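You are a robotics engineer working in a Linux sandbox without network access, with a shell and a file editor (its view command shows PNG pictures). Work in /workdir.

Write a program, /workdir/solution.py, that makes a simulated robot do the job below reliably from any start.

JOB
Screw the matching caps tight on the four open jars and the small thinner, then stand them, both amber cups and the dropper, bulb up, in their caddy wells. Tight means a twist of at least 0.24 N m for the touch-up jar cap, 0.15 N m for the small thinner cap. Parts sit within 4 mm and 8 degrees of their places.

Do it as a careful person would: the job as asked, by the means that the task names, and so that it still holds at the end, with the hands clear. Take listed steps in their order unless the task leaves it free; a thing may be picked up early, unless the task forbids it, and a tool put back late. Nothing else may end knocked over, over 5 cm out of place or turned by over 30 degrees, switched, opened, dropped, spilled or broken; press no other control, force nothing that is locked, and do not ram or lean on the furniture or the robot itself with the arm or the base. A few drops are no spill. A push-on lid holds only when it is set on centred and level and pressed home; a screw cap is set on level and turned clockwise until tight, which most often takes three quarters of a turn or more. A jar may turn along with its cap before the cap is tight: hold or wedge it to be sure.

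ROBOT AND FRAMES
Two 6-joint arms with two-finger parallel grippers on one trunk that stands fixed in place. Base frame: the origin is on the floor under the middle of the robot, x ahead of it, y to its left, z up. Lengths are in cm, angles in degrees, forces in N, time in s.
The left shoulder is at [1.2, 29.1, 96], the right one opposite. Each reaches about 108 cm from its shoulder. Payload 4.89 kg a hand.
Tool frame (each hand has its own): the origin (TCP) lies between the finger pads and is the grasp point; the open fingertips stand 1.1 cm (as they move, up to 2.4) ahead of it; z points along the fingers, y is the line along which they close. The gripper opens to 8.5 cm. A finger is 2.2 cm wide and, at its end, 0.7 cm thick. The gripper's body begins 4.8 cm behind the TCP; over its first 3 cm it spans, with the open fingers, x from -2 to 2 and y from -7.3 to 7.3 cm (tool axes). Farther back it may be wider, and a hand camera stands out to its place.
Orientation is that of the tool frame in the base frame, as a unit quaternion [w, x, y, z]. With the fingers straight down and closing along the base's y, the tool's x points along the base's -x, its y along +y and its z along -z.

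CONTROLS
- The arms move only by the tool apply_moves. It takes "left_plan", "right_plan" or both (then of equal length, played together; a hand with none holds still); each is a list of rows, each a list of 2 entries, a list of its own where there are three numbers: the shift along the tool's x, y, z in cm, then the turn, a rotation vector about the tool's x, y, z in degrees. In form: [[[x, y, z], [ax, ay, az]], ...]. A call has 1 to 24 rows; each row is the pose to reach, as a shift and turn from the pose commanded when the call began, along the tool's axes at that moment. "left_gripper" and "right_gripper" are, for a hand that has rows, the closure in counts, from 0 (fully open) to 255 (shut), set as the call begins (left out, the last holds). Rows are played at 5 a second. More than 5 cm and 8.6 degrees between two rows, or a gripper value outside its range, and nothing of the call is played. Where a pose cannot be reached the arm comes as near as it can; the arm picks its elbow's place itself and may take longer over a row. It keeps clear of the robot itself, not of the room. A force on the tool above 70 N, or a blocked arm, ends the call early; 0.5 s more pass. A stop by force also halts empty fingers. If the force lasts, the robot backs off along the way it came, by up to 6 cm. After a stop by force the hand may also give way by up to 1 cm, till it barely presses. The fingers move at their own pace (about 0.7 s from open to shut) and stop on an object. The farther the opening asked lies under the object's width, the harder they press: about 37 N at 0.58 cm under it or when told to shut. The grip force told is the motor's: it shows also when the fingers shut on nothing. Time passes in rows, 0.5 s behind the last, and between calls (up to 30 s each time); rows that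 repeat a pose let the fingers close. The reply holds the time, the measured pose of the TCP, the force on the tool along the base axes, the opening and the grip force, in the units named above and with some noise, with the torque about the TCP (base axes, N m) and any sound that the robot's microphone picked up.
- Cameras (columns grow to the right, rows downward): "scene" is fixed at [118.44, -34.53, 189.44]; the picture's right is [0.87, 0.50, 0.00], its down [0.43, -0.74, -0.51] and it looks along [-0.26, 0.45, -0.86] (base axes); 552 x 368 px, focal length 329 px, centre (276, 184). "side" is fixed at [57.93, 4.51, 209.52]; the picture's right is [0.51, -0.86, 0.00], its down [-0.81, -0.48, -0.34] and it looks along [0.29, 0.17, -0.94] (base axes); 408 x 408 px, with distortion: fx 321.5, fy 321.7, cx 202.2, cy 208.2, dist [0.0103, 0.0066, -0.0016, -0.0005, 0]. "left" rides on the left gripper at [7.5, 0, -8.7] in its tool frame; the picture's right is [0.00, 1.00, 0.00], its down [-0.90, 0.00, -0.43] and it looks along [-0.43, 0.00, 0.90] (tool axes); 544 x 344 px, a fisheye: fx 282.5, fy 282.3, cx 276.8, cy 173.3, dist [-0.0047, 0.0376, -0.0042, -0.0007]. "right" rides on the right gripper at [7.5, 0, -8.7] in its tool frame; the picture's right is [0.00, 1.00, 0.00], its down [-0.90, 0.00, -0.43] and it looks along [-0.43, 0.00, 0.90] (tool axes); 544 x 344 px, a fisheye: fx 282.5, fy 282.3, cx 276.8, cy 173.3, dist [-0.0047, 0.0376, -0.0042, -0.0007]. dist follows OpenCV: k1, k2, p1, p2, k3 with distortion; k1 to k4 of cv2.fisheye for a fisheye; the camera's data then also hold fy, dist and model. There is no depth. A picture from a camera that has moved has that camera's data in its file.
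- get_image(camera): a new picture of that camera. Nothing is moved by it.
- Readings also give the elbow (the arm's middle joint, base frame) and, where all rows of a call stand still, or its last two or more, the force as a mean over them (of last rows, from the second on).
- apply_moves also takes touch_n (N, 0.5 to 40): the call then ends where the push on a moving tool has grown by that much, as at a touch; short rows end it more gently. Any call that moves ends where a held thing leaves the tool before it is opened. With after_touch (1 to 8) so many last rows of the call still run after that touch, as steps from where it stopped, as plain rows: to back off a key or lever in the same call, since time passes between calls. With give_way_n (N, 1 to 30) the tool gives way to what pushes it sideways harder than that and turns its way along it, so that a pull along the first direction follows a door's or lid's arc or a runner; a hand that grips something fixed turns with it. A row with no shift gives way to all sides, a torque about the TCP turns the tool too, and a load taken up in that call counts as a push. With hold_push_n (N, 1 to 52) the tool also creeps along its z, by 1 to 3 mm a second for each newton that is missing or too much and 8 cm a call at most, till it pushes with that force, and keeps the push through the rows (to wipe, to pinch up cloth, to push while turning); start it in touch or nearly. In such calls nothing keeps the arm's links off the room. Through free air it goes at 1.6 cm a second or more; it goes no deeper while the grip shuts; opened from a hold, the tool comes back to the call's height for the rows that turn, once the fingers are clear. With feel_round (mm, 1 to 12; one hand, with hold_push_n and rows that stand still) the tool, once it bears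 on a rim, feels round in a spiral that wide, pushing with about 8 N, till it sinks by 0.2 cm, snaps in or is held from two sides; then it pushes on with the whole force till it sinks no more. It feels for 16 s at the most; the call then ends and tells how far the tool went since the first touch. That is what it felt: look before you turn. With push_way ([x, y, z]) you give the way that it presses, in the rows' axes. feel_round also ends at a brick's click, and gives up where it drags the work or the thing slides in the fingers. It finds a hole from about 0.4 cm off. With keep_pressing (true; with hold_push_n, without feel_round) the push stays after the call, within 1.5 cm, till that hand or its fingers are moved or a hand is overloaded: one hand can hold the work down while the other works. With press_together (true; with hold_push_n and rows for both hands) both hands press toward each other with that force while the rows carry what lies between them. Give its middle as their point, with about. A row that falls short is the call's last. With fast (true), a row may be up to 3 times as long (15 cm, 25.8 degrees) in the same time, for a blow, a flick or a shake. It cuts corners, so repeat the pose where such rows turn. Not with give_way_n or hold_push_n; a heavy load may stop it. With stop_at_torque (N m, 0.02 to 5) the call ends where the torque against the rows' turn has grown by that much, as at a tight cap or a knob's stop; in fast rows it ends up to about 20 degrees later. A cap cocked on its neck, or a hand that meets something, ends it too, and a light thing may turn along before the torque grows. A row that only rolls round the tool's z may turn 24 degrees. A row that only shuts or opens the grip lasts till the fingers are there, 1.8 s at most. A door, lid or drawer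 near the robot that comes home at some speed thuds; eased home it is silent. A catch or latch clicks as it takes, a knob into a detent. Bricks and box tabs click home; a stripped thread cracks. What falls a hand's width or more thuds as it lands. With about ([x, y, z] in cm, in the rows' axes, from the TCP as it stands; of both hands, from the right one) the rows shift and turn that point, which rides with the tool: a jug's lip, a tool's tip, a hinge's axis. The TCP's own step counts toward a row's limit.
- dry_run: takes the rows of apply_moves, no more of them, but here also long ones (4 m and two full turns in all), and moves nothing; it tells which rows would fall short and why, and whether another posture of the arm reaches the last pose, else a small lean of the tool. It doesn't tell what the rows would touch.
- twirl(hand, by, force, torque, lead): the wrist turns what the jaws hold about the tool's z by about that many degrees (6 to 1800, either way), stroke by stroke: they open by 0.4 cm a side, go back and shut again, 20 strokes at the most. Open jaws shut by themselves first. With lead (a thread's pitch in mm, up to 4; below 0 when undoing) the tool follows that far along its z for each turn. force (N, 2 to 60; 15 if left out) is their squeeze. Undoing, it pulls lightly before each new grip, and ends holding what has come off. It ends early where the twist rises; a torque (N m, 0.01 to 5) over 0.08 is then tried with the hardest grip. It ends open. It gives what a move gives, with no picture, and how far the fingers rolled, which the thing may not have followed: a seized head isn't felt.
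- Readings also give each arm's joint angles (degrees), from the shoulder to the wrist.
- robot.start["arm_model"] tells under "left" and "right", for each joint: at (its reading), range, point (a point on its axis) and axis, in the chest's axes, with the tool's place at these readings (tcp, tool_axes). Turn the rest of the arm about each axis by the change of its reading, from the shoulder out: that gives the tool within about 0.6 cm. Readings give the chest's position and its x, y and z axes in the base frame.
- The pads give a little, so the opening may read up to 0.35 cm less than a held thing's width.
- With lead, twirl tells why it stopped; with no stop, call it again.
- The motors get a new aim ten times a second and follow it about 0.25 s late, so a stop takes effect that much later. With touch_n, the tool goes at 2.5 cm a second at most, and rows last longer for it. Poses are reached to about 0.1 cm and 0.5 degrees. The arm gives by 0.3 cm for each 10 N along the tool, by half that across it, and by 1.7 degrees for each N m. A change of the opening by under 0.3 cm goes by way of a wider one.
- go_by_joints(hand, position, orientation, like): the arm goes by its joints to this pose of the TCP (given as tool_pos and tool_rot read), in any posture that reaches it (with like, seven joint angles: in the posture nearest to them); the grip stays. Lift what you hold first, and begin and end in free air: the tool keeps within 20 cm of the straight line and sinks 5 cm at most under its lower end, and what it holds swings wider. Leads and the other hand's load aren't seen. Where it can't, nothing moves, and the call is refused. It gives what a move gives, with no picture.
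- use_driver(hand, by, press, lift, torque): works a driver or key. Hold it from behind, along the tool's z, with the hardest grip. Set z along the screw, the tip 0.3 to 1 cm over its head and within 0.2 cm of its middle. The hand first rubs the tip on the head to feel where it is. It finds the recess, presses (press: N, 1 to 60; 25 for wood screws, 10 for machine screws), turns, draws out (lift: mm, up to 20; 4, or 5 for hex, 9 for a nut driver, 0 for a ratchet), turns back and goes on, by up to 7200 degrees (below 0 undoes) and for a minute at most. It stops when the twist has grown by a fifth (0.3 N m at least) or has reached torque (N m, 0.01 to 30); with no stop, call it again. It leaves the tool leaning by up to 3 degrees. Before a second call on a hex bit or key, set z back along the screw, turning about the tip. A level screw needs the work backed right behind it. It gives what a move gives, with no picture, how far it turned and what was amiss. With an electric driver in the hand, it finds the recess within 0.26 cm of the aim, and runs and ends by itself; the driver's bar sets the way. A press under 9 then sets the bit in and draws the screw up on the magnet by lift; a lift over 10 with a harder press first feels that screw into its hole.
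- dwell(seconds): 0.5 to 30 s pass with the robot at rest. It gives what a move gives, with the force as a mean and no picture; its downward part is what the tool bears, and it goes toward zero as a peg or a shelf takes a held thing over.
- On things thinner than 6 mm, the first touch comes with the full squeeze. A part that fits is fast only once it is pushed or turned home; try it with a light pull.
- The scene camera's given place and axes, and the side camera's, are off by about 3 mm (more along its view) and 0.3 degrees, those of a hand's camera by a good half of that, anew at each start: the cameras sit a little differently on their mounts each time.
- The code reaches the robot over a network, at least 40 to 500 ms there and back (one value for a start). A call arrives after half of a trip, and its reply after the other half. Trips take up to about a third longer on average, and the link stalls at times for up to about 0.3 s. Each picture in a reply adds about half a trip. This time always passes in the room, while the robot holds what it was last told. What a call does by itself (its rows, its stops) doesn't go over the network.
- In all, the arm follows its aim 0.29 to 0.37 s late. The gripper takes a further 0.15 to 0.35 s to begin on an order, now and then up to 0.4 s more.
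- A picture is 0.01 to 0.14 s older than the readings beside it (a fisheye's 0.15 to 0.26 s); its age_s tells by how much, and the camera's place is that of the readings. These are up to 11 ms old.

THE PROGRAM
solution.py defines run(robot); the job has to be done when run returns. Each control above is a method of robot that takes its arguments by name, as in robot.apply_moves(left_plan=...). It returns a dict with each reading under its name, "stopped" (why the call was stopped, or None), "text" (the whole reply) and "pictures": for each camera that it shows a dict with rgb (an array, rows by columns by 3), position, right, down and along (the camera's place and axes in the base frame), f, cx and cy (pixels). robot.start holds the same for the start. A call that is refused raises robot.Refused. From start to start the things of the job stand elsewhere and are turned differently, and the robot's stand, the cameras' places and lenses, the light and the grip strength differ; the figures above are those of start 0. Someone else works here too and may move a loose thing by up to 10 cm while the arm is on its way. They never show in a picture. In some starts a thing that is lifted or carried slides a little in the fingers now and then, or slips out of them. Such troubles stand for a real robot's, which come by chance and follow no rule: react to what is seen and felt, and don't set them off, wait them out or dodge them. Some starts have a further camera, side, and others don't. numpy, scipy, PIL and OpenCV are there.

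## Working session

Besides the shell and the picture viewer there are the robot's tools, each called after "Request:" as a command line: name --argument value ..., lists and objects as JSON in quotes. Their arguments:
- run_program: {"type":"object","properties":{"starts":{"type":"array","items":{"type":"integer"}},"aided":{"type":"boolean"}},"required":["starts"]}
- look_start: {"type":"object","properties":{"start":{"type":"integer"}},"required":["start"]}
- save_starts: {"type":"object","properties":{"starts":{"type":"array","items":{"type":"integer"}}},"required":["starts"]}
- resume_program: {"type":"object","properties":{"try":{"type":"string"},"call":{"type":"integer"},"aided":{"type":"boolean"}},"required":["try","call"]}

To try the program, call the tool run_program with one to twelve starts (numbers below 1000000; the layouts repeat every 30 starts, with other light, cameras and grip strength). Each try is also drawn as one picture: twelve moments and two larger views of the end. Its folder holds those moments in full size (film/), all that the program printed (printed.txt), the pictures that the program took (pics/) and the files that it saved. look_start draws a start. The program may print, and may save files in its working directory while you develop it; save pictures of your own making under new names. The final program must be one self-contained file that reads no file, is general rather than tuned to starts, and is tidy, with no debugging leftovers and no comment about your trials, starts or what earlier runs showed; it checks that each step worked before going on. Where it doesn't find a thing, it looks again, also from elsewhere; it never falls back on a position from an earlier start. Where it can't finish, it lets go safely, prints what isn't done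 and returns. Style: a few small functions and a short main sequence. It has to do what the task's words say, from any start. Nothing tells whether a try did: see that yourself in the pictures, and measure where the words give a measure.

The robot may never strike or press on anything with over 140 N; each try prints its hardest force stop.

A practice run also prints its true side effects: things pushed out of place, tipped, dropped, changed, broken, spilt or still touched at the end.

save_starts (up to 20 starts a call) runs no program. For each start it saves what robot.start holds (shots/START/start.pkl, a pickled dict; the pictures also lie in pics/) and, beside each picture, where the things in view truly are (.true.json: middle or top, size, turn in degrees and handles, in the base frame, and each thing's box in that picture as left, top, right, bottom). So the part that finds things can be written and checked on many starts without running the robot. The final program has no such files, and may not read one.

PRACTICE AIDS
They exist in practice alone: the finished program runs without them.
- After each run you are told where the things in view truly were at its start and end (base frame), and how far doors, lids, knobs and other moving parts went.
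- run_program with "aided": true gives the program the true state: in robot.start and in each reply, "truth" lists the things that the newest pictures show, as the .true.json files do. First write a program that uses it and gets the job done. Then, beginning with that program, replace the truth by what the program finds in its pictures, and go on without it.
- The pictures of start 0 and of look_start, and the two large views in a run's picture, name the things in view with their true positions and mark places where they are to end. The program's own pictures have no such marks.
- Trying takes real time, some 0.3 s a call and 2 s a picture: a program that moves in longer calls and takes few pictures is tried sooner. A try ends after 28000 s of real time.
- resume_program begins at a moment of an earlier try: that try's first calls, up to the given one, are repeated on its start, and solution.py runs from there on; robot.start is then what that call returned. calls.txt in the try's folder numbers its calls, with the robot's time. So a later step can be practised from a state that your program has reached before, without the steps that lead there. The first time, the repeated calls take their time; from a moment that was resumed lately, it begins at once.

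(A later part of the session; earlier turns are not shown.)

Request:
run_program --starts '[2,4,5,7,8,10,11,12,14,15,16,17]' --aided true

```text
start 2: the program ran to its end; ended at 104 s after 84 calls; force stops 0; side effects: cp thinner cap is still touched; picture: runs/009_start2/film.png
truly, at the start (base frame, cm): paint caddy middle [83.2, 19.9, 75.2], turned -98.0 degrees; touch-up jar middle [68.0, 34.1, 76.4], turned 73.0 degrees; touch-up jar middle [77.1, 51.9, 76.4], turned -69.0 degrees; touch-up jar middle [78.9, 37.2, 76.4], turned -87.0 degrees; touch-up jar middle [69.2, 43.3, 76.4], turned 64.0 degrees; small thinner bottle middle [87.5, 37.9, 78.8], turned 54.0 degrees; amber measuring cup middle [79.6, 0.9, 75.9], turned -78.0 degrees; amber measuring cup middle [83.8, -6.3, 75.9], turned -81.0 degrees; paint dropper middle [68.5, 18.2, 74.5], turned -5.0 degrees; touch-up jar cap middle [76.3, -8.8, 74.8], turned -85.0 degrees; touch-up jar cap middle [71.2, 0.0, 74.8], turned -93.0 degrees; touch-up jar cap middle [67.1, 27.1, 74.8], turned -164.0 degrees; touch-up jar cap middle [70.6, -10.0, 74.8], turned 59.0 degrees; small thinner cap middle [72.0, 5.6, 74.8], turned -102.0 degrees
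truly, at the end (base frame, cm): paint caddy middle [83.1, 19.9, 75.2], turned -98.0 degrees; touch-up jar middle [68.0, 34.1, 76.4], turned 73.0 degrees; touch-up jar middle [77.1, 51.9, 76.4], turned -69.0 degrees; touch-up jar middle [78.9, 37.2, 76.4], turned -87.0 degrees; touch-up jar middle [69.2, 43.3, 76.4], turned 64.0 degrees; small thinner bottle middle [87.6, 37.9, 78.8], turned 54.0 degrees; amber measuring cup middle [79.6, 0.9, 75.9], turned -78.0 degrees; amber measuring cup middle [83.8, -6.3, 75.9], turned -81.0 degrees; paint dropper middle [84.7, 11.3, 79.9], turned 49.0 degrees; touch-up jar cap middle [76.3, -8.8, 74.8], turned -85.0 degrees; touch-up jar cap middle [71.2, 0.0, 74.8], turned -93.0 degrees; touch-up jar cap middle [67.1, 27.1, 74.8], turned -164.0 degrees; touch-up jar cap middle [70.6, -10.0, 74.8], turned 59.0 degrees; small thinner cap middle [87.5, 37.7, 84.4], turned 28.0 degrees; art brush middle [94.0, 27.0, 74.5], turned -82.0 degrees; spare mixing cup middle [99.5, 48.5, 75.9], turned -50.0 degrees
truly, parts that move: kitchen scale tare button slides from 0 (shut) to 2 (open) mm: -0 at the start, -0 to -0 on the way, -0 at the end

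start 4: the program ran to its end; ended at 66 s after 50 calls; force stops 0; side effects: none; picture: runs/009_start4/film.png
truly, at the start (base frame, cm): paint caddy middle [90.3, 4.8, 75.2], turned -94.0 degrees; touch-up jar middle [84.6, 31.9, 76.4], turned -103.0 degrees; touch-up jar middle [92.8, 19.6, 76.4], turned 96.0 degrees; touch-up jar middle [78.5, 16.1, 76.4], turned 49.0 degrees; touch-up jar middle [78.0, 25.5, 76.4], turned -63.0 degrees; small thinner bottle middle [86.2, 22.3, 78.8], turned -131.0 degrees; amber measuring cup middle [94.7, -16.1, 75.9], turned -79.0 degrees; amber measuring cup middle [90.1, -25.4, 75.9], turned 14.0 degrees; paint dropper middle [78.5, 3.2, 74.5], turned -5.0 degrees; touch-up jar cap middle [85.5, -16.9, 74.8], turned -175.0 degrees; touch-up jar cap middle [79.2, -10.3, 74.8], turned -77.0 degrees; touch-up jar cap middle [78.4, -16.4, 74.8], turned -160.0 degrees; touch-up jar cap middle [89.2, -9.3, 74.8], turned 89.0 degrees; small thinner cap middle [79.2, -26.0, 74.8], turned -86.0 degrees
truly, at the end (base frame, cm): paint caddy middle [90.3, 4.8, 75.2], turned -94.0 degrees; touch-up jar middle [84.6, 31.9, 76.4], turned -103.0 degrees; touch-up jar middle [92.8, 19.6, 76.4], turned 96.0 degrees; touch-up jar middle [78.5, 16.1, 76.4], turned 49.0 degrees; touch-up jar middle [78.0, 25.5, 76.4], turned -63.0 degrees; small thinner bottle middle [86.2, 22.3, 78.8], turned -131.0 degrees; amber measuring cup middle [94.7, -16.1, 75.9], turned -79.0 degrees; amber measuring cup middle [90.1, -25.4, 75.9], turned 14.0 degrees; paint dropper middle [92.6, -3.7, 79.9], turned 39.0 degrees; touch-up jar cap middle [85.5, -16.9, 74.8], turned -175.0 degrees; touch-up jar cap middle [79.2,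 -10.3, 74.8], turned -77.0 degrees; touch-up jar cap middle [78.4, -16.4, 74.8], turned -160.0 degrees; touch-up jar cap middle [89.2, -9.3, 74.8], turned 89.0 degrees; small thinner cap middle [79.2, -26.0, 74.8], turned -86.0 degrees; left model wing middle [103.2, -17.0, 74.7], turned -90.0 degrees; art brush middle [104.0, 12.0, 74.5], turned -82.0 degrees
truly, parts that move: kitchen scale tare button slides from 0 (shut) to 2 (open) mm: -0 at the start, -0 to -0 on the way, -0 at the end

start 5: the program ran to its end; ended at 164 s after 119 calls; force stops 0; side effects: none; picture: runs/009_start5/film.png
truly, at the start (base frame, cm): paint caddy middle [78.0, -1.5, 75.2], turned -90.0 degrees; touch-up jar middle [71.6, 15.0, 76.4], turned 169.0 degrees; touch-up jar middle [80.3, 14.1, 76.4], turned -98.0 degrees; touch-up jar middle [73.4, 32.6, 76.4], turned 9.0 degrees; touch-up jar middle [87.1, 26.5, 76.4], turned -78.0 degrees; small thinner bottle middle [71.9, 23.6, 78.8], turned -177.0 degrees; amber measuring cup middle [79.6, -19.3, 75.9], turned -33.0 degrees; amber measuring cup middle [83.6, -32.1, 75.9], turned 65.0 degrees; paint dropper middle [68.5, -1.8, 74.5], turned -5.0 degrees; touch-up jar cap middle [87.6, 1.6, 74.8], turned -66.0 degrees; touch-up jar cap middle [72.4, -16.0, 74.8], turned -99.0 degrees; touch-up jar cap middle [72.9, -22.9, 74.8], turned -71.0 degrees; touch-up jar cap middle [70.2, -28.7, 74.8], turned -178.0 degrees; small thinner cap middle [76.7, -29.7, 74.8], turned -88.0 degrees; left model wing middle [93.2, -22.0, 74.7], turned -90.0 degrees; kitchen scale tare button middle [101.8, -26.1, 75.9], slid to -0.0 (shut 0.0, open 0.2)
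truly, at the end (base frame, cm): paint caddy middle [78.1, -1.4, 75.2], turned -90.0 degrees; touch-up jar middle [71.6, 15.0, 76.4], turned 169.0 degrees; touch-up jar middle [75.6, 1.0, 77.0], turned -116.0 degrees; touch-up jar middle [73.4, 32.6, 76.4], turned 9.0 degrees; touch-up jar middle [87.1, 26.5, 76.4], turned -78.0 degrees; small thinner bottle middle [71.9, 23.6, 78.8], turned -177.0 degrees; amber measuring cup middle [79.6, -19.3, 75.9], turned -33.0 degrees; amber measuring cup middle [83.6, -32.1, 75.9], turned 65.0 degrees; paint dropper middle [80.8, -9.9, 79.9], turned 36.0 degrees; touch-up jar cap middle [87.6, 1.6, 74.8], turned -66.0 degrees; touch-up jar cap middle [75.6, 1.0, 79.0], turned -79.0 degrees; touch-up jar cap middle [72.9, -22.9, 74.8], turned -71.0 degrees; touch-up jar cap middle [70.2, -28.7, 74.8], turned -178.0 degrees; small thinner cap middle [76.7, -29.7, 74.8], turned -88.0 degrees; left model wing middle [93.2, -22.0, 74.7], turned -90.0 degrees; art brush middle [94.0, 7.0, 74.5], turned -82.0 degrees
truly, parts that move: kitchen scale tare button slides from 0 (shut) to 2 (open) mm: -0 at the start, -0 to -0 on the way, -0 at the end

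start 7: the program ran to its end; ended at 129 s after 88 calls; force stops 0; side effects: cp silver cap is still touched; picture: runs/009_start7/film.png
truly, at the start (base frame, cm): paint caddy middle [88.7, 1.3, 75.2], turned -90.0 degrees; touch-up jar middle [88.9, 15.7, 76.4], turned 53.0 degrees; touch-up jar middle [81.0, 16.8, 76.4], turned -162.0 degrees; touch-up jar middle [90.9, 22.0, 76.4], turned -13.0 degrees; touch-up jar middle [90.6, 35.2, 76.4], turned 26.0 degrees; small thinner bottle middle [83.2, 39.9, 78.8], turned 80.0 degrees; amber measuring cup middle [92.8, -13.0, 75.9], turned -90.0 degrees; amber measuring cup middle [92.9, -24.9, 75.9], turned -113.0 degrees; paint dropper middle [78.5, 3.2, 74.5], turned -5.0 degrees; touch-up jar cap middle [85.8, -15.2, 74.8], turned 150.0 degrees; touch-up jar cap middle [76.6, -13.4, 74.8], turned -90.0 degrees; touch-up jar cap middle [98.1, -0.2, 74.8], turned 175.0 degrees; touch-up jar cap middle [77.5, -24.3, 74.8], turned -70.0 degrees; small thinner cap middle [85.3, -25.6, 74.8], turned 100.0 degrees
truly, at the end (base frame, cm): paint caddy middle [88.7, 1.3, 75.2], turned -90.0 degrees; touch-up jar middle [88.9, 15.7, 76.4], turned 53.0 degrees; touch-up jar middle [81.0, 16.7, 76.4], turned -161.0 degrees; touch-up jar middle [90.9, 22.0, 76.4], turned -13.0 degrees; touch-up jar middle [90.6, 35.2, 76.4], turned 26.0 degrees; small thinner bottle middle [83.2, 39.9, 78.8], turned 80.0 degrees; amber measuring cup middle [92.8, -13.0, 75.9], turned -90.0 degrees; amber measuring cup middle [92.9, -24.9, 75.9], turned -113.0 degrees; paint dropper middle [91.8, -7.1, 79.9], turned 36.0 degrees; touch-up jar cap middle [85.8, -15.2, 74.8], turned 150.0 degrees; touch-up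 jar cap middle [81.0, 16.7, 79.7], turned 36.0 degrees; touch-up jar cap middle [98.1, -0.2, 74.8], turned 175.0 degrees; touch-up jar cap middle [77.5, -24.3, 74.8], turned -70.0 degrees; small thinner cap middle [85.3, -25.6, 74.8], turned 100.0 degrees; left model wing middle [103.2, -17.0, 74.7], turned -90.0 degrees; art brush middle [104.0, 12.0, 74.5], turned -82.0 degrees
truly, parts that move: kitchen scale tare button slides from 0 (shut) to 2 (open) mm: -0 at the start, -0 to -0 on the way, -0 at the end

start 8: the program ran to its end; ended at 150 s after 107 calls; force stops 0; side effects: none; picture: runs/009_start8/film.png
truly, at the start (base frame, cm): paint caddy middle [84.4, 2.8, 75.2], turned -85.0 degrees; touch-up jar middle [77.5, 24.4, 76.4], turned -67.0 degrees; touch-up jar middle [86.7, 29.4, 76.4], turned 63.0 degrees; touch-up jar middle [72.4, 13.9, 76.4], turned -129.0 degrees; touch-up jar middle [74.2, 36.3, 76.4], turned 144.0 degrees; small thinner bottle middle [90.5, 19.5, 78.8], turned -4.0 degrees; amber measuring cup middle [70.5, -17.9, 75.9], turned 179.0 degrees; amber measuring cup middle [87.2, -26.5, 75.9], turned 101.0 degrees; paint dropper middle [73.5, 3.2, 74.5], turned -5.0 degrees; touch-up jar cap middle [78.6, -28.4, 74.8], turned 18.0 degrees; touch-up jar cap middle [72.4, -24.4, 74.8], turned 16.0 degrees; touch-up jar cap middle [73.0, -10.4, 74.8], turned 42.0 degrees; touch-up jar cap middle [79.4, -20.7, 74.8], turned -42.0 degrees; small thinner cap middle [84.4, -14.4, 74.8], turned -14.0 degrees
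truly, at the end (base frame, cm): paint caddy middle [84.4, 2.8, 75.2], turned -85.0 degrees; touch-up jar middle [77.5, 24.4, 76.4], turned -67.0 degrees; touch-up jar middle [86.7, 29.4, 76.4], turned 63.0 degrees; touch-up jar middle [82.2, 0.1, 77.0], turned -142.0 degrees; touch-up jar middle [74.2, 36.3, 76.4], turned 144.0 degrees; small thinner bottle middle [90.5, 19.5, 78.8], turned -4.0 degrees; amber measuring cup middle [70.5, -17.9, 75.9], turned 179.0 degrees; amber measuring cup middle [87.2, -26.5, 75.9], turned 101.0 degrees; paint dropper middle [88.0, -5.3, 79.9], turned 38.0 degrees; touch-up jar cap middle [78.6, -28.4, 74.8], turned 18.0 degrees; touch-up jar cap middle [72.4, -24.4, 74.8], turned 16.0 degrees; touch-up jar cap middle [82.2, 0.1, 78.9], turned 61.0 degrees; touch-up jar cap middle [79.4, -20.7, 74.8], turned -42.0 degrees; small thinner cap middle [84.4, -14.4, 74.8], turned -14.0 degrees; left model wing middle [98.2, -17.0, 74.7], turned -90.0 degrees; art brush middle [99.0, 12.0, 74.5], turned -82.0 degrees
truly, parts that move: kitchen scale tare button slides from 0 (shut) to 2 (open) mm: -0 at the start, -0 to -0 on the way, -0 at the end

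start 10: the program ran to its end; ended at 186 s after 118 calls; force stops 0; side effects: none; picture: runs/009_start10/film.png
truly, at the start (base frame, cm): paint caddy middle [80.1, 4.0, 75.2], turned -87.0 degrees; touch-up jar middle [73.8, 20.5, 76.4], turned -52.0 degrees; touch-up jar middle [73.0, 33.9, 76.4], turned -74.0 degrees; touch-up jar middle [82.5, 29.6, 76.4], turned -21.0 degrees; touch-up jar middle [73.9, 27.6, 76.4], turned 30.0 degrees; small thinner bottle middle [81.6, 20.8, 78.8], turned 8.0 degrees; amber measuring cup middle [83.3, -18.4, 75.9], turned 147.0 degrees; amber measuring cup middle [82.9, -25.8, 75.9], turned -111.0 degrees; paint dropper middle [68.5, 3.2, 74.5], turned -5.0 degrees; touch-up jar cap middle [67.6, -6.1, 74.8], turned -34.0 degrees; touch-up jar cap middle [68.7, -25.9, 74.8], turned 24.0 degrees; touch-up jar cap middle [76.3, -18.8, 74.8], turned -102.0 degrees; touch-up jar cap middle [74.8, -28.5, 74.8], turned 77.0 degrees; small thinner cap middle [70.4, -12.6, 74.8], turned 51.0 degrees; left model wing middle [93.2, -17.0, 74.7], turned -90.0 degrees
truly, at the end (base frame, cm): paint caddy middle [80.1, 4.0, 75.2], turned -87.0 degrees; touch-up jar middle [73.8, 20.5, 76.4], turned -52.0 degrees; touch-up jar middle [73.0, 33.9, 76.4], turned -74.0 degrees; touch-up jar middle [82.5, 29.6, 76.4], turned -21.0 degrees; touch-up jar middle [73.9, 27.6, 76.4], turned 30.0 degrees; small thinner bottle middle [82.5, 11.2, 79.4], turned 152.0 degrees; amber measuring cup middle [83.3, -18.4, 75.9], turned 147.0 degrees; amber measuring cup middle [82.9, -25.8, 75.9], turned -111.0 degrees; paint dropper middle [83.3, -4.2, 79.9], turned 39.0 degrees; touch-up jar cap middle [67.6, -6.1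, 74.8], turned -34.0 degrees; touch-up jar cap middle [68.7, -25.9, 74.8], turned 24.0 degrees; touch-up jar cap middle [76.3, -18.8, 74.8], turned -102.0 degrees; touch-up jar cap middle [74.8, -28.5, 74.8], turned 77.0 degrees; small thinner cap middle [82.5, 11.2, 83.7], turned -123.0 degrees; left model wing middle [93.2, -17.0, 74.7], turned -90.0 degrees; art brush middle [94.0, 12.0, 74.5], turned -82.0 degrees
truly, parts that move: kitchen scale tare button slides from 0 (shut) to 2 (open) mm: -0 at the start, -0 to -0 on the way, -0 at the end

start 11: the program ran to its end; ended at 185 s after 122 calls; force stops 0; side effects: none; picture: runs/009_start11/film.png
truly, at the start (base frame, cm): paint caddy middle [84.6, 7.8, 75.2], turned -82.0 degrees; touch-up jar middle [93.4, 24.5, 76.4], turned -86.0 degrees; touch-up jar middle [79.6, 23.3, 76.4], turned 163.0 degrees; touch-up jar middle [78.8, -9.0, 76.4], turned -58.0 degrees; touch-up jar middle [73.3, 28.7, 76.4], turned -18.0 degrees; small thinner bottle middle [83.8, 34.8, 78.8], turned 84.0 degrees; amber measuring cup middle [86.3, -7.9, 75.9], turned 165.0 degrees; amber measuring cup middle [73.5, -22.9, 75.9], turned 69.0 degrees; paint dropper middle [73.5, 8.2, 74.5], turned -5.0 degrees; touch-up jar cap middle [84.7, -19.7, 74.8], turned 104.0 degrees; touch-up jar cap middle [72.1, -2.9, 74.8], turned -140.0 degrees; touch-up jar cap middle [90.5, -22.7, 74.8], turned -97.0 degrees; touch-up jar cap middle [99.9, 1.0, 74.8], turned -95.0 degrees; small thinner cap middle [75.1, -16.1, 74.8], turned 101.0 degrees
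truly, at the end (base frame, cm): paint caddy middle [84.6, 7.8, 75.2], turned -82.0 degrees; touch-up jar middle [93.4, 24.5, 76.4], turned -86.0 degrees; touch-up jar middle [79.6, 23.3, 76.4], turned 163.0 degrees; touch-up jar middle [78.8, -9.0, 76.4], turned -58.0 degrees; touch-up jar middle [73.3, 28.7, 76.4], turned -18.0 degrees; small thinner bottle middle [86.3, 15.0, 79.4], turned 69.0 degrees; amber measuring cup middle [86.3, -7.9, 75.9], turned 165.0 degrees; amber measuring cup middle [73.5, -22.9, 75.9], turned 69.0 degrees; paint dropper middle [88.4, 0.1, 79.9], turned 41.0 degrees; touch-up jar cap middle [84.7, -19.7, 74.8], turned 104.0 degrees; touch-up jar cap middle [72.1, -2.9, 74.8], turned -140.0 degrees; touch-up jar cap middle [90.5, -22.7, 74.8], turned -97.0 degrees; touch-up jar cap middle [99.9, 1.0, 74.8], turned -95.0 degrees; small thinner cap middle [86.3, 15.0, 83.7], turned 137.0 degrees; left model wing middle [98.2, -12.0, 74.7], turned -90.0 degrees; art brush middle [99.0, 17.0, 74.5], turned -82.0 degrees
truly, parts that move: kitchen scale tare button slides from 0 (shut) to 2 (open) mm: -0 at the start, -0 to -0 on the way, -0 at the end

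start 12: the program ran to its end; ended at 185 s after 122 calls; force stops 0; side effects: none; picture: runs/009_start12/film.png
truly, at the start (base frame, cm): paint caddy middle [78.8, 18.0, 75.2], turned -90.0 degrees; touch-up jar middle [87.4, 35.7, 76.4], turned -107.0 degrees; touch-up jar middle [75.4, 41.0, 76.4], turned -2.0 degrees; touch-up jar middle [84.4, 45.5, 76.4], turned 146.0 degrees; touch-up jar middle [71.2, 33.3, 76.4], turned -24.0 degrees; small thinner bottle middle [77.3, 32.2, 78.8], turned -96.0 degrees; amber measuring cup middle [84.0, 3.3, 75.9], turned -78.0 degrees; amber measuring cup middle [78.8, -10.7, 75.9], turned 97.0 degrees; paint dropper middle [68.5, 18.2, 74.5], turned -5.0 degrees; touch-up jar cap middle [76.1, -0.2, 74.8], turned -32.0 degrees; touch-up jar cap middle [67.7, 8.2, 74.8], turned 143.0 degrees; touch-up jar cap middle [67.0, 0.6, 74.8], turned 155.0 degrees; touch-up jar cap middle [68.3, -10.0, 74.8], turned -91.0 degrees; small thinner cap middle [94.4, 11.3, 74.8], turned 44.0 degrees; paint stirrer middle [91.4, 55.4, 74.2], turned -92.0 degrees; paint stirrer middle [95.1, 56.4, 74.2], turned -86.0 degrees
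truly, at the end (base frame, cm): paint caddy middle [78.8, 18.0, 75.2], turned -90.0 degrees; touch-up jar middle [76.4, 25.2, 77.0], turned -120.0 degrees; touch-up jar middle [75.4, 41.0, 76.4], turned -2.0 degrees; touch-up jar middle [84.4, 45.5, 76.4], turned 146.0 degrees; touch-up jar middle [71.2, 33.3, 76.4], turned -24.0 degrees; small thinner bottle middle [77.3, 32.2, 78.8], turned -96.0 degrees; amber measuring cup middle [84.0, 3.3, 75.9], turned -78.0 degrees; amber measuring cup middle [78.8, -10.7, 75.9], turned 97.0 degrees; paint dropper middle [79.3, 6.9, 74.5], turned -91.0 degrees; touch-up jar cap middle [76.4, 25.2, 78.9], turned -4.0 degrees; touch-up jar cap middle [67.7, 8.2, 74.8], turned 143.0 degrees; touch-up jar cap middle [67.0, 0.6, 74.8], turned 155.0 degrees; touch-up jar cap middle [68.3, -10.0, 74.8], turned -91.0 degrees; small thinner cap middle [94.4, 11.3, 74.8], turned 44.0 degrees; left model wing middle [93.2, -2.0, 74.7], turned -90.0 degrees; art brush middle [94.0, 27.0, 74.5], turned -82.0 degrees
truly, parts that move: kitchen scale tare button slides from 0 (shut) to 2 (open) mm: -0 at the start, -0 to -0 on the way, -0 at the end

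start 14: the program ran to its end; ended at 187 s after 131 calls; force stops 0; side effects: none; picture: runs/009_start14/film.png
truly, at the start (base frame, cm): paint caddy middle [79.2, 6.8, 75.2], turned -79.0 degrees; touch-up jar middle [74.8, 34.2, 76.4], turned -159.0 degrees; touch-up jar middle [66.4, 18.5, 76.4], turned -169.0 degrees; touch-up jar middle [76.4, 27.9, 76.4], turned 7.0 degrees; touch-up jar middle [83.1, 22.3, 76.4], turned -38.0 degrees; small thinner bottle middle [84.9, 30.0, 78.8], turned 15.0 degrees; amber measuring cup middle [91.6, -3.1, 75.9], turned -94.0 degrees; amber measuring cup middle [83.4, -17.4, 75.9], turned 118.0 degrees; paint dropper middle [68.5, 3.2, 74.5], turned -5.0 degrees; touch-up jar cap middle [67.8, -28.9, 74.8], turned -110.0 degrees; touch-up jar cap middle [71.8, -11.0, 74.8], turned 92.0 degrees; touch-up jar cap middle [75.2, -17.8, 74.8], turned -37.0 degrees; touch-up jar cap middle [67.0, -21.3, 74.8], turned -160.0 degrees; small thinner cap middle [74.0, -27.2, 74.8], turned -101.0 degrees; paint stirrer middle [91.4, 40.4, 74.2], turned -92.0 degrees; art brush middle [94.0, 12.0, 74.5], turned -82.0 degrees
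truly, at the end (base frame, cm): paint caddy middle [79.2, 6.8, 75.2], turned -79.0 degrees; touch-up jar middle [74.8, 34.2, 76.4], turned -159.0 degrees; touch-up jar middle [76.4, 8.8, 77.0], turned -137.0 degrees; touch-up jar middle [76.4, 27.9, 76.4], turned 7.0 degrees; touch-up jar middle [83.1, 22.3, 76.4], turned -38.0 degrees; small thinner bottle middle [84.9, 30.0, 78.8], turned 15.0 degrees; amber measuring cup middle [91.6, -3.1, 75.9], turned -94.0 degrees; amber measuring cup middle [83.4, -17.4, 75.9], turned 118.0 degrees; paint dropper middle [83.6, -0.9, 79.9], turned 41.0 degrees; touch-up jar cap middle [67.8, -28.9, 74.8], turned -110.0 degrees; touch-up jar cap middle [76.4, 8.8, 78.9], turned 160.0 degrees; touch-up jar cap middle [75.2, -17.8, 74.8], turned -37.0 degrees; touch-up jar cap middle [67.0, -21.3, 74.8], turned -160.0 degrees; small thinner cap middle [74.0, -27.2, 74.8], turned -101.0 degrees; left model wing middle [93.2, -17.0, 74.7], turned -90.0 degrees; art brush middle [94.0, 12.0, 74.5], turned -82.0 degrees
truly, parts that move: kitchen scale tare button slides from 0 (shut) to 2 (open) mm: -0 at the start, -0 to -0 on the way, -0 at the end

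start 15: the program ran to its end; ended at 212 s after 119 calls; force stops 0; side effects: none; picture: runs/009_start15/film.png
truly, at the start (base frame, cm): paint caddy middle [85.4, 13.3, 75.2], turned -93.0 degrees; touch-up jar middle [80.6, 46.8, 76.4], turned -152.0 degrees; touch-up jar middle [93.3, 36.6, 76.4], turned 170.0 degrees; touch-up jar middle [77.5, 30.8, 76.4], turned 98.0 degrees; touch-up jar middle [77.7, 40.1, 76.4], turned 26.0 degrees; small thinner bottle middle [86.0, 33.2, 78.8], turned -132.0 degrees; amber measuring cup middle [87.1, -3.1, 75.9], turned -124.0 degrees; amber measuring cup middle [85.4, -15.7, 75.9], turned -47.0 degrees; paint dropper middle [73.5, 13.2, 74.5], turned -5.0 degrees; touch-up jar cap middle [78.8, -6.2, 74.8], turned 54.0 degrees; touch-up jar cap middle [72.8, 2.0, 74.8], turned 180.0 degrees; touch-up jar cap middle [72.8, -6.1, 74.8], turned -5.0 degrees; touch-up jar cap middle [75.9, -16.2, 74.8], turned -76.0 degrees; small thinner cap middle [72.2, 24.4, 74.8], turned -110.0 degrees
truly, at the end (base frame, cm): paint caddy middle [85.3, 13.4, 75.2], turned -93.0 degrees; touch-up jar middle [80.6, 46.8, 76.4], turned -152.0 degrees; touch-up jar middle [93.3, 36.6, 76.4], turned 170.0 degrees; touch-up jar middle [77.5, 30.8, 76.4], turned 98.0 degrees; touch-up jar middle [77.7, 40.1, 76.4], turned 26.0 degrees; small thinner bottle middle [88.3, 20.1, 79.4], turned 9.0 degrees; amber measuring cup middle [87.1, -3.1, 75.9], turned -124.0 degrees; amber measuring cup middle [85.4, -15.7, 75.9], turned -47.0 degrees; paint dropper middle [87.7, 4.9, 79.9], turned 44.0 degrees; touch-up jar cap middle [78.8, -6.2, 74.8], turned 54.0 degrees; touch-up jar cap middle [72.8, 2.0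, 74.8], turned 180.0 degrees; touch-up jar cap middle [72.8, -6.1, 74.8], turned -5.0 degrees; touch-up jar cap middle [75.9, -16.2, 74.8], turned -76.0 degrees; small thinner cap middle [88.3, 20.1, 83.7], turned 52.0 degrees; left model wing middle [98.2, -7.0, 74.7], turned -90.0 degrees; art brush middle [99.0, 22.0, 74.5], turned -82.0 degrees
truly, parts that move: kitchen scale tare button slides from 0 (shut) to 2 (open) mm: -0 at the start, -0 to -0 on the way, -0 at the end

start 16: the program ran to its end; ended at 111 s after 84 calls; force stops 0; side effects: cp thinner cap is still touched; picture: runs/009_start16/film.png
truly, at the start (base frame, cm): paint caddy middle [67.8, -0.5, 75.2], turned -142.0 degrees; touch-up jar middle [75.5, 21.6, 76.4], turned 143.0 degrees; touch-up jar middle [79.2, 11.2, 76.4], turned 69.0 degrees; touch-up jar middle [89.3, 21.5, 76.4], turned -125.0 degrees; touch-up jar middle [91.0, 13.5, 76.4], turned -65.0 degrees; small thinner bottle middle [82.5, 5.7, 78.8], turned 41.0 degrees; amber measuring cup middle [72.6, -14.0, 75.9], turned 177.0 degrees; amber measuring cup middle [52.9, -22.5, 75.9], turned -150.0 degrees; paint dropper middle [61.3, 6.9, 74.5], turned -50.0 degrees; touch-up jar cap middle [42.9, -11.0, 74.8], turned -166.0 degrees; touch-up jar cap middle [52.1, -1.5, 74.8], turned -125.0 degrees; touch-up jar cap middle [51.3, -14.2, 74.8], turned -153.0 degrees; touch-up jar cap middle [44.4, -20.1, 74.8], turned 32.0 degrees; small thinner cap middle [59.0, -13.3, 74.8], turned -173.0 degrees; kitchen scale tare button middle [67.7, -33.9, 75.9], slid to -0.0 (shut 0.0, open 0.2); left model wing middle [64.5, -24.9, 74.7], turned -135.0 degrees
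truly, at the end (base frame, cm): paint caddy middle [67.8, -0.5, 75.2], turned -142.0 degrees; touch-up jar middle [75.5, 21.6, 76.4], turned 143.0 degrees; touch-up jar middle [79.2, 11.2, 76.4], turned 69.0 degrees; touch-up jar middle [89.3, 21.5, 76.4], turned -125.0 degrees; touch-up jar middle [91.0, 13.5, 76.4], turned -65.0 degrees; small thinner bottle middle [82.6, 5.6, 78.8], turned 41.0 degrees; amber measuring cup middle [72.6, -14.0, 75.9], turned 177.0 degrees; amber measuring cup middle [52.9, -22.5, 75.9], turned -150.0 degrees; paint dropper middle [62.8, -7.7, 79.9], turned 43.0 degrees; touch-up jar cap middle [42.9, -11.0, 74.8], turned -166.0 degrees; touch-up jar cap middle [52.1, -1.5, 74.8], turned -125.0 degrees; touch-up jar cap middle [51.3, -14.2, 74.8], turned -153.0 degrees; touch-up jar cap middle [44.4, -20.1, 74.8], turned 32.0 degrees; small thinner cap middle [82.6, 5.6, 84.4], turned -48.0 degrees; art brush middle [85.6, -4.9, 74.5], turned -127.0 degrees; left model wing middle [64.5, -24.9, 74.7], turned -135.0 degrees
truly, parts that move: kitchen scale tare button slides from 0 (shut) to 2 (open) mm: -0 at the start, -0 to -0 on the way, -0 at the end

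start 17: the program ran to its end; ended at 164 s after 100 calls; force stops 0; side effects: none; picture: runs/009_start17/film.png
truly, at the start (base frame, cm): paint caddy middle [83.8, -2.0, 75.2], turned -90.0 degrees; touch-up jar middle [71.5, 18.8, 76.4], turned 134.0 degrees; touch-up jar middle [80.1, 27.3, 76.4], turned 15.0 degrees; touch-up jar middle [90.4, 17.1, 76.4], turned -174.0 degrees; touch-up jar middle [72.9, 9.9, 76.4], turned -50.0 degrees; small thinner bottle middle [88.2, 30.9, 78.8], turned -158.0 degrees; amber measuring cup middle [87.3, -25.6, 75.9], turned -22.0 degrees; amber measuring cup middle [78.9, -22.7, 75.9], turned 73.0 degrees; paint dropper middle [73.5, -1.8, 74.5], turned -5.0 degrees; touch-up jar cap middle [95.0, -7.9, 74.8], turned 96.0 degrees; touch-up jar cap middle [72.1, -16.1, 74.8], turned -141.0 degrees; touch-up jar cap middle [72.0, -25.1, 74.8], turned 12.0 degrees; touch-up jar cap middle [80.6, -30.9, 74.8], turned 105.0 degrees; small thinner cap middle [84.4, -15.7, 74.8], turned -98.0 degrees; art brush middle [99.0, 7.0, 74.5], turned -82.0 degrees; paint stirrer middle [96.4, 35.4, 74.2], turned -92.0 degrees
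truly, at the end (base frame, cm): paint caddy middle [83.8, -2.0, 75.2], turned -90.0 degrees; touch-up jar middle [71.5, 18.8, 76.4], turned 134.0 degrees; touch-up jar middle [80.1, 27.3, 76.4], turned 15.0 degrees; touch-up jar middle [90.4, 17.1, 76.4], turned -174.0 degrees; touch-up jar middle [81.5, -9.3, 77.0], turned -42.0 degrees; small thinner bottle middle [88.2, 30.9, 78.8], turned -158.0 degrees; amber measuring cup middle [87.3, -25.6, 75.9], turned -22.0 degrees; amber measuring cup middle [78.9, -22.7, 75.9], turned 73.0 degrees; paint dropper middle [86.5, -10.4, 79.9], turned 35.0 degrees; touch-up jar cap middle [95.0, -7.9, 74.8], turned 96.0 degrees; touch-up jar cap middle [72.1, -16.1, 74.8], turned -141.0 degrees; touch-up jar cap middle [72.0, -25.1, 74.8], turned 12.0 degrees; touch-up jar cap middle [81.5, -9.3, 79.0], turned 164.0 degrees; small thinner cap middle [84.4, -15.7, 74.8], turned -98.0 degrees; left model wing middle [98.2, -22.0, 74.7], turned -90.0 degrees; art brush middle [99.0, 7.0, 74.5], turned -82.0 degrees
truly, parts that move: kitchen scale tare button slides from 0 (shut) to 2 (open) mm: -0 at the start, -0 to -0 on the way, -0 at the end
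```

```bash
cd /workdir && ls runs && for d in runs/0*_start{2,4,5,7,8,10,11,12,14,15,16,17}; do [ -f $d/log.txt ] && echo "== $d" && grep -E '^(CADDY|SINK|HANG|WELL|DROP|SETBACK|NO VIEW|dropper|well too)' $d/log.txt | cut -c1-130 | tr '\n' ';' ; echo; done
```

```text
003_start28
004_start28
005_start28
006_start0
006_start1
006_start13
006_start16
006_start19
006_start9
008_start118
008_start148
008_start28
008_start58
008_start88
009_start10
009_start11
009_start12
009_start14
009_start15
009_start16
009_start17
009_start2
009_start4
009_start5
009_start7
009_start8
== runs/009_start2
CADDY [-0.04  0.03  0.01  0.04] 84 {'left': array([ 0.02,  0.  , -0.24,  0.02,  0.03,  0.09]), 'right': array([-0.02,  0.21, -0.22;SINK 0.06015076769469374;SINK 0.050150767694688625;SINK 0.04015076769468351;SINK 0.04015076769468351;SINK 0.07015076769468465;SINK 0.07015076769468465;SINK 0.06015076769469374;SINK 0.06015076769469374;DROPPER short 0.4737785420401028;
== runs/009_start4
CADDY [ 0.   -0.   -0.02  0.21] 88 {'left': array([-0.03,  0.03, -0.4 , -0.04, -0.14,  0.17]), 'right': array([-0.06, -0.1 , -0.13;DROPPER short 0.5148166977287535;
== runs/009_start5
CADDY [ 0.06  0.07  0.18 -0.22] 75 {'left': array([-0.04,  0.12, -0.23, -0.06,  0.14, -0.03]), 'right': array([ 0.07,  0.25, -0.34;SINK 0.019966061877042307;SINK 0.05996606187704856;SINK 0.06996606187705368;SINK 0.019966061877042307;SINK 0.05996606187704856;SINK 1.0099660618770514;HANG 6.489999999999995;WELL SINK 0.09000000000000341 true [-0.38 -0.34  0.09];WELL SINK 0.09999999999999432 true [-0.25 -0.34  0.1 ];WELL SINK 0.980000000000004 true [-0.19 -0.07  0.98];WELL SINK 1.5900000000000034 true [-0.03  0.1   1.59];DROPPER short 0.535249641756911;
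== runs/009_start7
CADDY [ 0.02 -0.07  0.    0.05] 86 {'left': array([-0.  ,  0.01, -0.11, -0.18,  0.23, -0.01]), 'right': array([ 0.16, -0.14, -0.43;SINK 0.06992287116005969;SINK 0.049922871160063664;SINK 0.049922871160063664;SINK 0.029922871160067643;SINK 0.049922871160063664;SINK 0.06992287116005969;SINK 0.05992287116006878;SINK 0.05992287116006878;DROPPER short 0.5068790457125001;
== runs/009_start8
CADDY [0.   0.08 0.12 0.46] 86 {'left': array([ 0.02,  0.08, -0.03, -0.05, -0.02, -0.12]), 'right': array([ 0.23,  0.07,  0.05, -0;SINK 0.07027558842420945;SINK 0.08027558842421456;SINK 0.07027558842420945;SINK 0.09027558842420547;SINK 0.08027558842421456;SINK 1.0502755884242134;HANG 6.409999999999997;WELL SINK 0.5 true [-0.21 -0.01  0.5 ];WELL SINK 1.6099999999999994 true [-0.07  0.04  1.61];DROPPER short 0.5097381846353725;
== runs/009_start10
CADDY [ 0.03  0.01  0.04 -0.18] 83 {'left': array([-0.02, -0.06, -0.21, -0.09,  0.1 , -0.01]), 'right': array([-0.04, -0.5 , -0.35;SINK 0.04998419193788095;SINK 0.0899841919378872;SINK 0.9999841919378838;HANG 10.219999999999999;WELL SINK 1.6800000000000068 true [0.11 0.01 1.68];DROPPER short 0.52754263894173;
== runs/009_start11
CADDY [ 0.04 -0.18  0.16 -0.47] 86 {'left': array([-0.13, -0.04, -0.11, -0.02,  0.13,  0.01]), 'right': array([-0.03, -0.15, -0.51;SINK 0.06988109955383948;SINK 0.05988109955383436;SINK 0.05988109955383436;SINK 0.06988109955383948;SINK 0.05988109955383436;SINK 0.95988109955384;HANG 11.060000000000002;WELL SINK 0.980000000000004 true [ 0.21 -0.28  0.98];WELL SINK 0.10000000000000853 true [ 0.43 -0.24  0.1 ];WELL SINK 0.4900000000000091 true [ 0.23 -0.28  0.49];WELL SINK 1.5600000000000023 true [ 0.17 -0.04  1.56];DROPPER short 0.6271275164651251;
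== runs/009_start12
CADDY [ 0.09  0.    0.13 -0.04] 83 {'left': array([0.03, 0.1 , 0.07, 0.05, 0.26, 0.03]), 'right': array([ 0.09,  0.28, -0.35, -0.0;SINK 0.07000000000000739;SINK 0.10000000000000853;SINK 1.0400000000000063;HANG 6.239999999999995;WELL SINK 0.3299999999999983 true [-0.17 -0.16  0.33];WELL SINK 1.6099999999999994 true [ 0.   -0.04  1.61];DROPPER short 2.396192772527186;
== runs/009_start14
CADDY [ 0.03 -0.03  0.21  0.38] 85 {'left': array([ 0.05,  0.34, -0.16,  0.06,  0.15,  0.03]), 'right': array([ 0.16, -0.09,  0.01;SINK 0.05045615056792485;SINK 0.07045615056792087;SINK 0.10045615056792201;SINK 0.1804561505679203;SINK 0.9904561505679226;HANG 5.730000000000004;WELL SINK 0.37000000000000455 true [ 0.15 -0.07  0.37];WELL SINK 1.5200000000000102 true [ 0.01 -0.17  1.52];DROPPER short 0.5109188168730457;
== runs/009_start15
CADDY [ 0.01  0.04  0.03 -0.07] 80 {'left': array([ 0.15, -0.04, -0.22,  0.05,  0.05, -0.13]), 'right': array([ 0.32, -0.18,  0.04;SINK 0.05951091011282017;SINK 0.0795109101128304;SINK 0.03951091011282415;SINK 0.9995109101128321;HANG 11.049999999999997;WELL SINK 0.5600000000000023 true [0.2  0.1  0.56];WELL SINK 1.6200000000000045 true [0.34 0.38 1.62];DROPPER short 0.5297984808201797;

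== runs/009_start16
CADDY [-0.07  0.04  0.18  0.23] 81 {'left': array([-0.04,  0.27, -0.04,  0.06,  0.31,  0.14]), 'right': array([ 0.1 ,  0.17,  0.11;SINK 0.049703723568711666;SINK 0.05970372356871678;SINK 0.0797037235687128;SINK 0.0697037235687219;SINK 0.05970372356871678;SINK 0.0797037235687128;SINK 0.05970372356871678;SINK 0.0697037235687219;DROPPER short 0.5000301933140302;
== runs/009_start17
CADDY [-0.01 -0.01  0.06 -0.04] 87 {'left': array([ 0.01, -0.18, -0.12, -0.06,  0.15, -0.13]), 'right': array([-0.06,  0.15, -0.14;SINK 0.040003340390811104;SINK 0.07000334039081224;SINK 1.0300033403908202;HANG 5.590000000000003;WELL SINK 1.4500000000000028 true [-0.22 -0.07  1.45];DROPPER short 0.5194373085383527;
```

```bash
cd /workdir && for s in 2 7 16 5 11; do echo "== $s"; grep -E 'LEVER|hold_push_n=12' runs/009_start$s/log.txt | head -16 | sed -E 's/hold_push_n=12 n4//; s/ w[0-9.]+ g[0-9.]+.*//' | paste - - | cut -c1-200; done
```

```text
== 2
t52.9 l  p[ 87.41  37.69  86.32 171.63  -0.45] F[-1.4, -0.7, 14.4] M[0.15, 0.08, 0.03]	LEVER [-0.27  1.17  0.  ] true [  0.1    0.2  -11.14]
t56.3 l  p[ 87.4   37.91  86.33 171.62  -0.69] F[-1.9, -1.0, 12.6] M[0.0, -0.14, -0.02]	LEVER [1.54 0.22 0.  ] true [  0.11  -0.01 -11.15]
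t59.9 l  p[ 87.68  37.9   86.34 171.51   0.01] F[-2.3, 0.2, 14.0] M[-0.12, 0.19, -0.01]	LEVER [-0.88 -0.9   0.  ] true [ -0.16  -0.01 -11.16]
t63.3 l  p[ 87.61  37.75  86.34 171.05  -0.  ] F[-1.9, 0.6, 12.4] M[0.13, 0.02, 0.0]	LEVER [0.29 0.91 0.  ] true [ -0.09   0.15 -11.16]
t66.7 l  p[ 87.66  37.91  86.31 171.62  -0.36] F[-0.9, 0.7, 12.1] M[-0.08, 0.1, -0.01]	LEVER [-0.6  -0.82  0.  ] true [ -0.14  -0.01 -11.13]
t70.1 l  p[ 87.56  37.82  86.31 171.63  -0.54] F[-0.2, -1.0, 12.5] M[0.09, -0.15, -0.01]	LEVER [1.25 0.93 0.  ] true [ -0.05   0.07 -11.13]
t73.4 l  p[ 87.74  37.88  86.32 171.62   0.22] F[-1.4, -1.0, 13.9] M[-0.12, 0.17, 0.0]	LEVER [-0.92 -0.66  0.  ] true [ -0.21   0.02 -11.14]
t76.8 l  p[ 87.6   37.8   86.32 171.63  -0.41] F[-1.3, -0.4, 14.4] M[0.2, 0.05, 0.0]	LEVER [-0.08  1.45  0.  ] true [ -0.09   0.08 -11.14]
== 7
t65.4 l  p[ 80.86  16.53  81.76 156.1   -0.49] F[-1.0, 0.0, 13.3] M[0.19, 0.03, 0.03]	LEVER [-0.08  1.45  0.  ] true [ 0.06  0.29 -6.53]
t69.4 l  p[ 80.94  16.75  81.78 156.46  -0.34] F[-2.0, 0.6, 12.9] M[0.19, 0.02, -0.01]	LEVER [0.23 1.37 0.  ] true [-0.01  0.08 -6.55]
t73.4 l  p[ 81.03  16.92  81.78 155.87  -0.25] F[-1.4, 0.2, 13.4] M[-0.14, 0.03, -0.06]	LEVER [ 0.02 -1.06  0.  ] true [-0.1  -0.09 -6.55]
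t77.4 l  p[ 81.11  16.78  81.8  156.35   0.14] F[-2.0, 0.4, 13.2] M[0.12, 0.21, 0.0]	LEVER [-1.21  0.84  0.  ] true [-0.17  0.04 -6.57]
t81.5 l  p[ 81.02  16.87  81.78 156.35  -0.58] F[0.0, -0.2, 13.5] M[-0.07, -0.16, -0.03]	LEVER [ 1.11 -0.44  0.  ] true [-0.09 -0.04 -6.55]
t86.6 l  p[ 81.26  16.86  81.76 155.76   0.2 ] F[-2.4, 0.0, 13.7] M[0.08, 0.21, 0.0]	LEVER [-1.08  0.61  0.  ] true [-0.32 -0.03 -6.53]
t90.6 l  p[ 81.05  16.96  81.77 156.23  -0.25] F[-3.9, -0.9, 14.0] M[-0.15, 0.12, -0.02]	LEVER [-0.11 -0.85  0.  ] true [-0.12 -0.13 -6.54]
t94.6 l  p[ 81.06  16.74  81.77 156.35   0.27] F[-2.6, 1.6, 13.6] M[0.25, 0.13, 0.03]	LEVER [-0.45  1.51  0.  ] true [-0.12  0.08 -6.54]
== 16
t54.6 l  p[ 82.79   5.51  86.43 149.04  -0.11] F[-0.8, 0.0, 12.9] M[0.09, 0.14, 0.0]	LEVER [-0.96  0.73  0.  ] true [ -0.34   0.22 -11.15]
t58.1 l  p[ 82.63   5.67  86.42 148.53  -0.44] F[-2.3, 0.8, 13.6] M[0.04, 0.24, 0.0]	LEVER [-1.33  0.16  0.  ] true [ -0.19   0.06 -11.14]
t61.5 l  p[ 82.53   5.67  86.4  148.53  -0.28] F[-0.9, -0.3, 13.1] M[-0.1, -0.11, 0.0]	LEVER [ 0.99 -0.66  0.  ] true [ -0.08   0.06 -11.12]
t65.1 l  p[ 82.71   5.59  86.41 149.04   0.08] F[-1.9, 0.6, 13.8] M[0.08, 0.13, -0.01]	LEVER [-0.59  0.48  0.  ] true [ -0.25   0.14 -11.13]
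t68.5 l  p[ 82.64   5.68  86.42 148.53  -0.39] F[-1.5, 0.3, 13.9] M[-0.05, 0.27, 0.01]	LEVER [-1.68 -0.39  0.  ] true [ -0.19   0.06 -11.14]
t73.0 l  p[ 82.5    5.68  86.4  149.04  -0.61] F[-0.4, 1.1, 13.5] M[0.04, -0.13, 0.01]	LEVER [0.99 0.1  0.  ] true [ -0.06   0.06 -11.12]
t76.6 l  p[ 82.75   5.73  86.42 148.53   0.19] F[-2.3, 0.8, 13.9] M[-0.06, 0.19, -0.02]	LEVER [-0.93 -0.57  0.  ] true [ -0.29  -0.   -11.14]
t80.0 l  p[ 82.66   5.67  86.41 148.42  -0.28] F[-1.6, -0.2, 13.9] M[-0.09, 0.19, -0.02]	LEVER [-1.09 -0.57  0.  ] true [ -0.21   0.07 -11.13]
== 5
t56.3 l  p[ 80.15  14.03  81.76 154.35  -0.45] F[-3.1, 0.8, 13.9] M[0.11, 0.03, 0.03]	LEVER [0.47 0.6  0.  ] true [ 0.19  0.05 -6.58]
t59.7 l  p[ 80.38  14.1   81.72 153.76  -0.7 ] F[0.3, 0.7, 12.3] M[-0.04, -0.13, 0.03]	LEVER [ 1.03 -0.51  0.  ] true [-0.04 -0.02 -6.54]
t63.1 l  p[ 80.59  13.96  81.71 154.35  -0.15] F[-2.6, 0.1, 11.5] M[0.07, 0.24, -0.01]	LEVER [-1.39  0.55  0.  ] true [-0.24  0.11 -6.53]
t66.5 l  p[ 80.48  14.03  81.76 154.35  -0.31] F[-0.6, 0.5, 12.6] M[0.05, -0.13, -0.02]	LEVER [1.21 0.26 0.  ] true [-0.14  0.04 -6.58]
t70.0 l  p[ 80.71  14.09  81.72 153.76  -0.08] F[-2.0, 1.0, 12.2] M[-0.02, 0.2, -0.02]	LEVER [-1.11 -0.42  0.  ] true [-0.36 -0.01 -6.54]
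t73.3 l  p[ 80.54  14.02  80.77 154.35  -0.05] F[-2.2, 1.0, 10.4] M[0.12, 0.06, 0.02]	LEVER [ 1.79 -0.3   0.  ]
LEVER [0.1  1.43 0.  ]	LEVER [4.05 4.7  0.  ]
== 11
t64.6 l  p[ 83.71  35.09  86.27 169.22  -0.46] F[-0.8, -0.8, 14.7] M[-0.21, 0.1, 0.0]	LEVER [-0.55 -1.28  0.  ] true [  0.07  -0.29 -11.13]
t68.5 l  p[ 83.78  34.91  86.28 169.67  -0.34] F[-0.8, 0.0, 12.7] M[-0.07, -0.08, 0.02]	LEVER [ 0.79 -0.55  0.  ] true [  0.    -0.11 -11.14]
t72.3 l  p[ 83.98  34.79  86.28 169.33  -0.34] F[-1.3, 0.2, 13.4] M[0.07, 0.21, -0.01]	LEVER [-1.32  0.48  0.  ] true [ -0.2    0.01 -11.14]
t76.2 l  p[ 83.9   34.86  86.27 169.79  -0.23] F[-0.7, 0.1, 13.9] M[-0.03, -0.1, -0.03]	LEVER [ 0.84 -0.23  0.  ] true [ -0.12  -0.06 -11.13]
t81.1 l  p[ 84.18  34.81  86.28 169.45   0.02] F[-2.3, -0.1, 13.9] M[-0.01, 0.23, 0.0]	LEVER [-1.21 -0.05  0.  ] true [ -0.39  -0.01 -11.14]
t84.9 l  p[ 84.    34.82  85.38 169.44   0.14] F[0.0, 0.0, 1.8] M[-0.01, 0.0, 0.03]	LEVER [ 7.4  -0.34  0.  ]
LEVER [-1.94  0.13  0.  ]	LEVER [-0.4   2.02  0.  ]
```

```bash
cd /workdir && for s in 5 8 10 11 12 14 15 17; do echo "== $s"; grep -E '^(TORQUE|HANG)' runs/009_start$s/log.txt | awk '{printf "%s%.2f ", ($1=="HANG"?"H":""), $2}'; echo;  grep -E 'heard|slid|left the|no longer' runs/009_start$s/log.txt | cut -c1-60,130-260; done; for s in 2 4 5 7 8 10 11 12 14 15 16 17; do tail -1 runs/009_start$s/log.txt | cut -c1-250; done
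```

```text
== 5
H6.49 0.17 0.20 0.23 0.32 0.38 0.40 0.43 
== 8
H6.41 0.11 0.17 0.19 0.20 0.32 0.77 
== 10
H10.22 0.18 0.20 0.25 0.27 0.61 0.62 0.56 0.58 0.55 0.57 0.71 0.77 0.61 0.57 0.70 0.66 0.56 0.45 0.73 0.66 0.45 0.55 0.64 0.57 0.62 
== 11
H11.06 0.18 0.21 0.26 0.24 0.26 0.85 
== 12
H6.24 0.20 0.23 0.29 0.31 0.30 0.44 0.34 0.27 0.21 0.13 0.28 0.55 0.43 0.28 0.16 0.53 0.38 0.23 0.43 0.49 0.31 0.14 0.59 0.41 0.21 
== 14
H5.73 0.18 0.21 0.33 0.34 0.44 0.43 0.61 0.53 0.57 0.66 0.45 0.42 0.29 0.15 0.49 0.37 0.13 0.33 0.43 0.32 0.21 0.57 0.34 0.27 0.32 
== 15
H11.05 0.12 0.20 0.22 0.27 0.28 0.73 0.79 0.73 0.64 0.53 0.57 0.90 0.90 0.74 0.65 0.85 0.82 0.61 0.78 0.91 0.79 0.64 0.93 0.85 0.69 
== 17
H5.59 0.15 0.25 0.30 0.40 0.46 
[{'name': 'paint dropper', 'centre': [84.7, 11.3, 79.9], 'size': [1.4, 1.4, 10.6], 'yaw': 49.0, 'tilt': 0, 'foot_top_z': [74.6, 85.3]}]
[{'name': 'paint dropper', 'centre': [92.6, -3.7, 79.9], 'size': [1.4, 1.4, 10.6], 'yaw': 39.0, 'tilt': 1, 'foot_top_z': [74.6, 85.3]}]
[{'name': 'paint dropper', 'centre': [80.8, -9.9, 79.9], 'size': [1.4, 1.4, 10.6], 'yaw': 36.0, 'tilt': 1, 'foot_top_z': [74.6, 85.3]}]
[{'name': 'paint dropper', 'centre': [91.8, -7.1, 79.9], 'size': [1.4, 1.4, 10.6], 'yaw': 36.0, 'tilt': 4, 'foot_top_z': [74.5, 85.3]}]
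[{'name': 'paint dropper', 'centre': [88.0, -5.3, 79.9], 'size': [1.4, 1.4, 10.6], 'yaw': 38.0, 'tilt': 0, 'foot_top_z': [74.6, 85.3]}]
[{'name': 'paint dropper', 'centre': [83.3, -4.2, 79.9], 'size': [1.4, 1.4, 10.6], 'yaw': 39.0, 'tilt': 1, 'foot_top_z': [74.6, 85.3]}]
[{'name': 'paint dropper', 'centre': [88.4, 0.1, 79.9], 'size': [1.4, 1.4, 10.6], 'yaw': 41.0, 'tilt': 4, 'foot_top_z': [74.5, 85.3]}]
[{'name': 'paint dropper', 'centre': [79.3, 6.9, 74.5], 'size': [1.4, 1.4, 10.6], 'yaw': -91.0, 'tilt': 88, 'foot_top_z': [73.4, 75.7]}]
[{'name': 'paint dropper', 'centre': [83.6, -0.9, 79.9], 'size': [1.4, 1.4, 10.6], 'yaw': 41.0, 'tilt': 0, 'foot_top_z': [74.6, 85.3]}]
[{'name': 'paint dropper', 'centre': [87.7, 4.9, 79.9], 'size': [1.4, 1.4, 10.6], 'yaw': 44.0, 'tilt': 0, 'foot_top_z': [74.6, 85.3]}]
[{'name': 'paint dropper', 'centre': [62.8, -7.7, 79.9], 'size': [1.4, 1.4, 10.6], 'yaw': 43.0, 'tilt': 2, 'foot_top_z': [74.6, 85.3]}]
[{'name': 'paint dropper', 'centre': [86.5, -10.4, 79.9], 'size': [1.4, 1.4, 10.6], 'yaw': 35.0, 'tilt': 1, 'foot_top_z': [74.6, 85.3]}]
```

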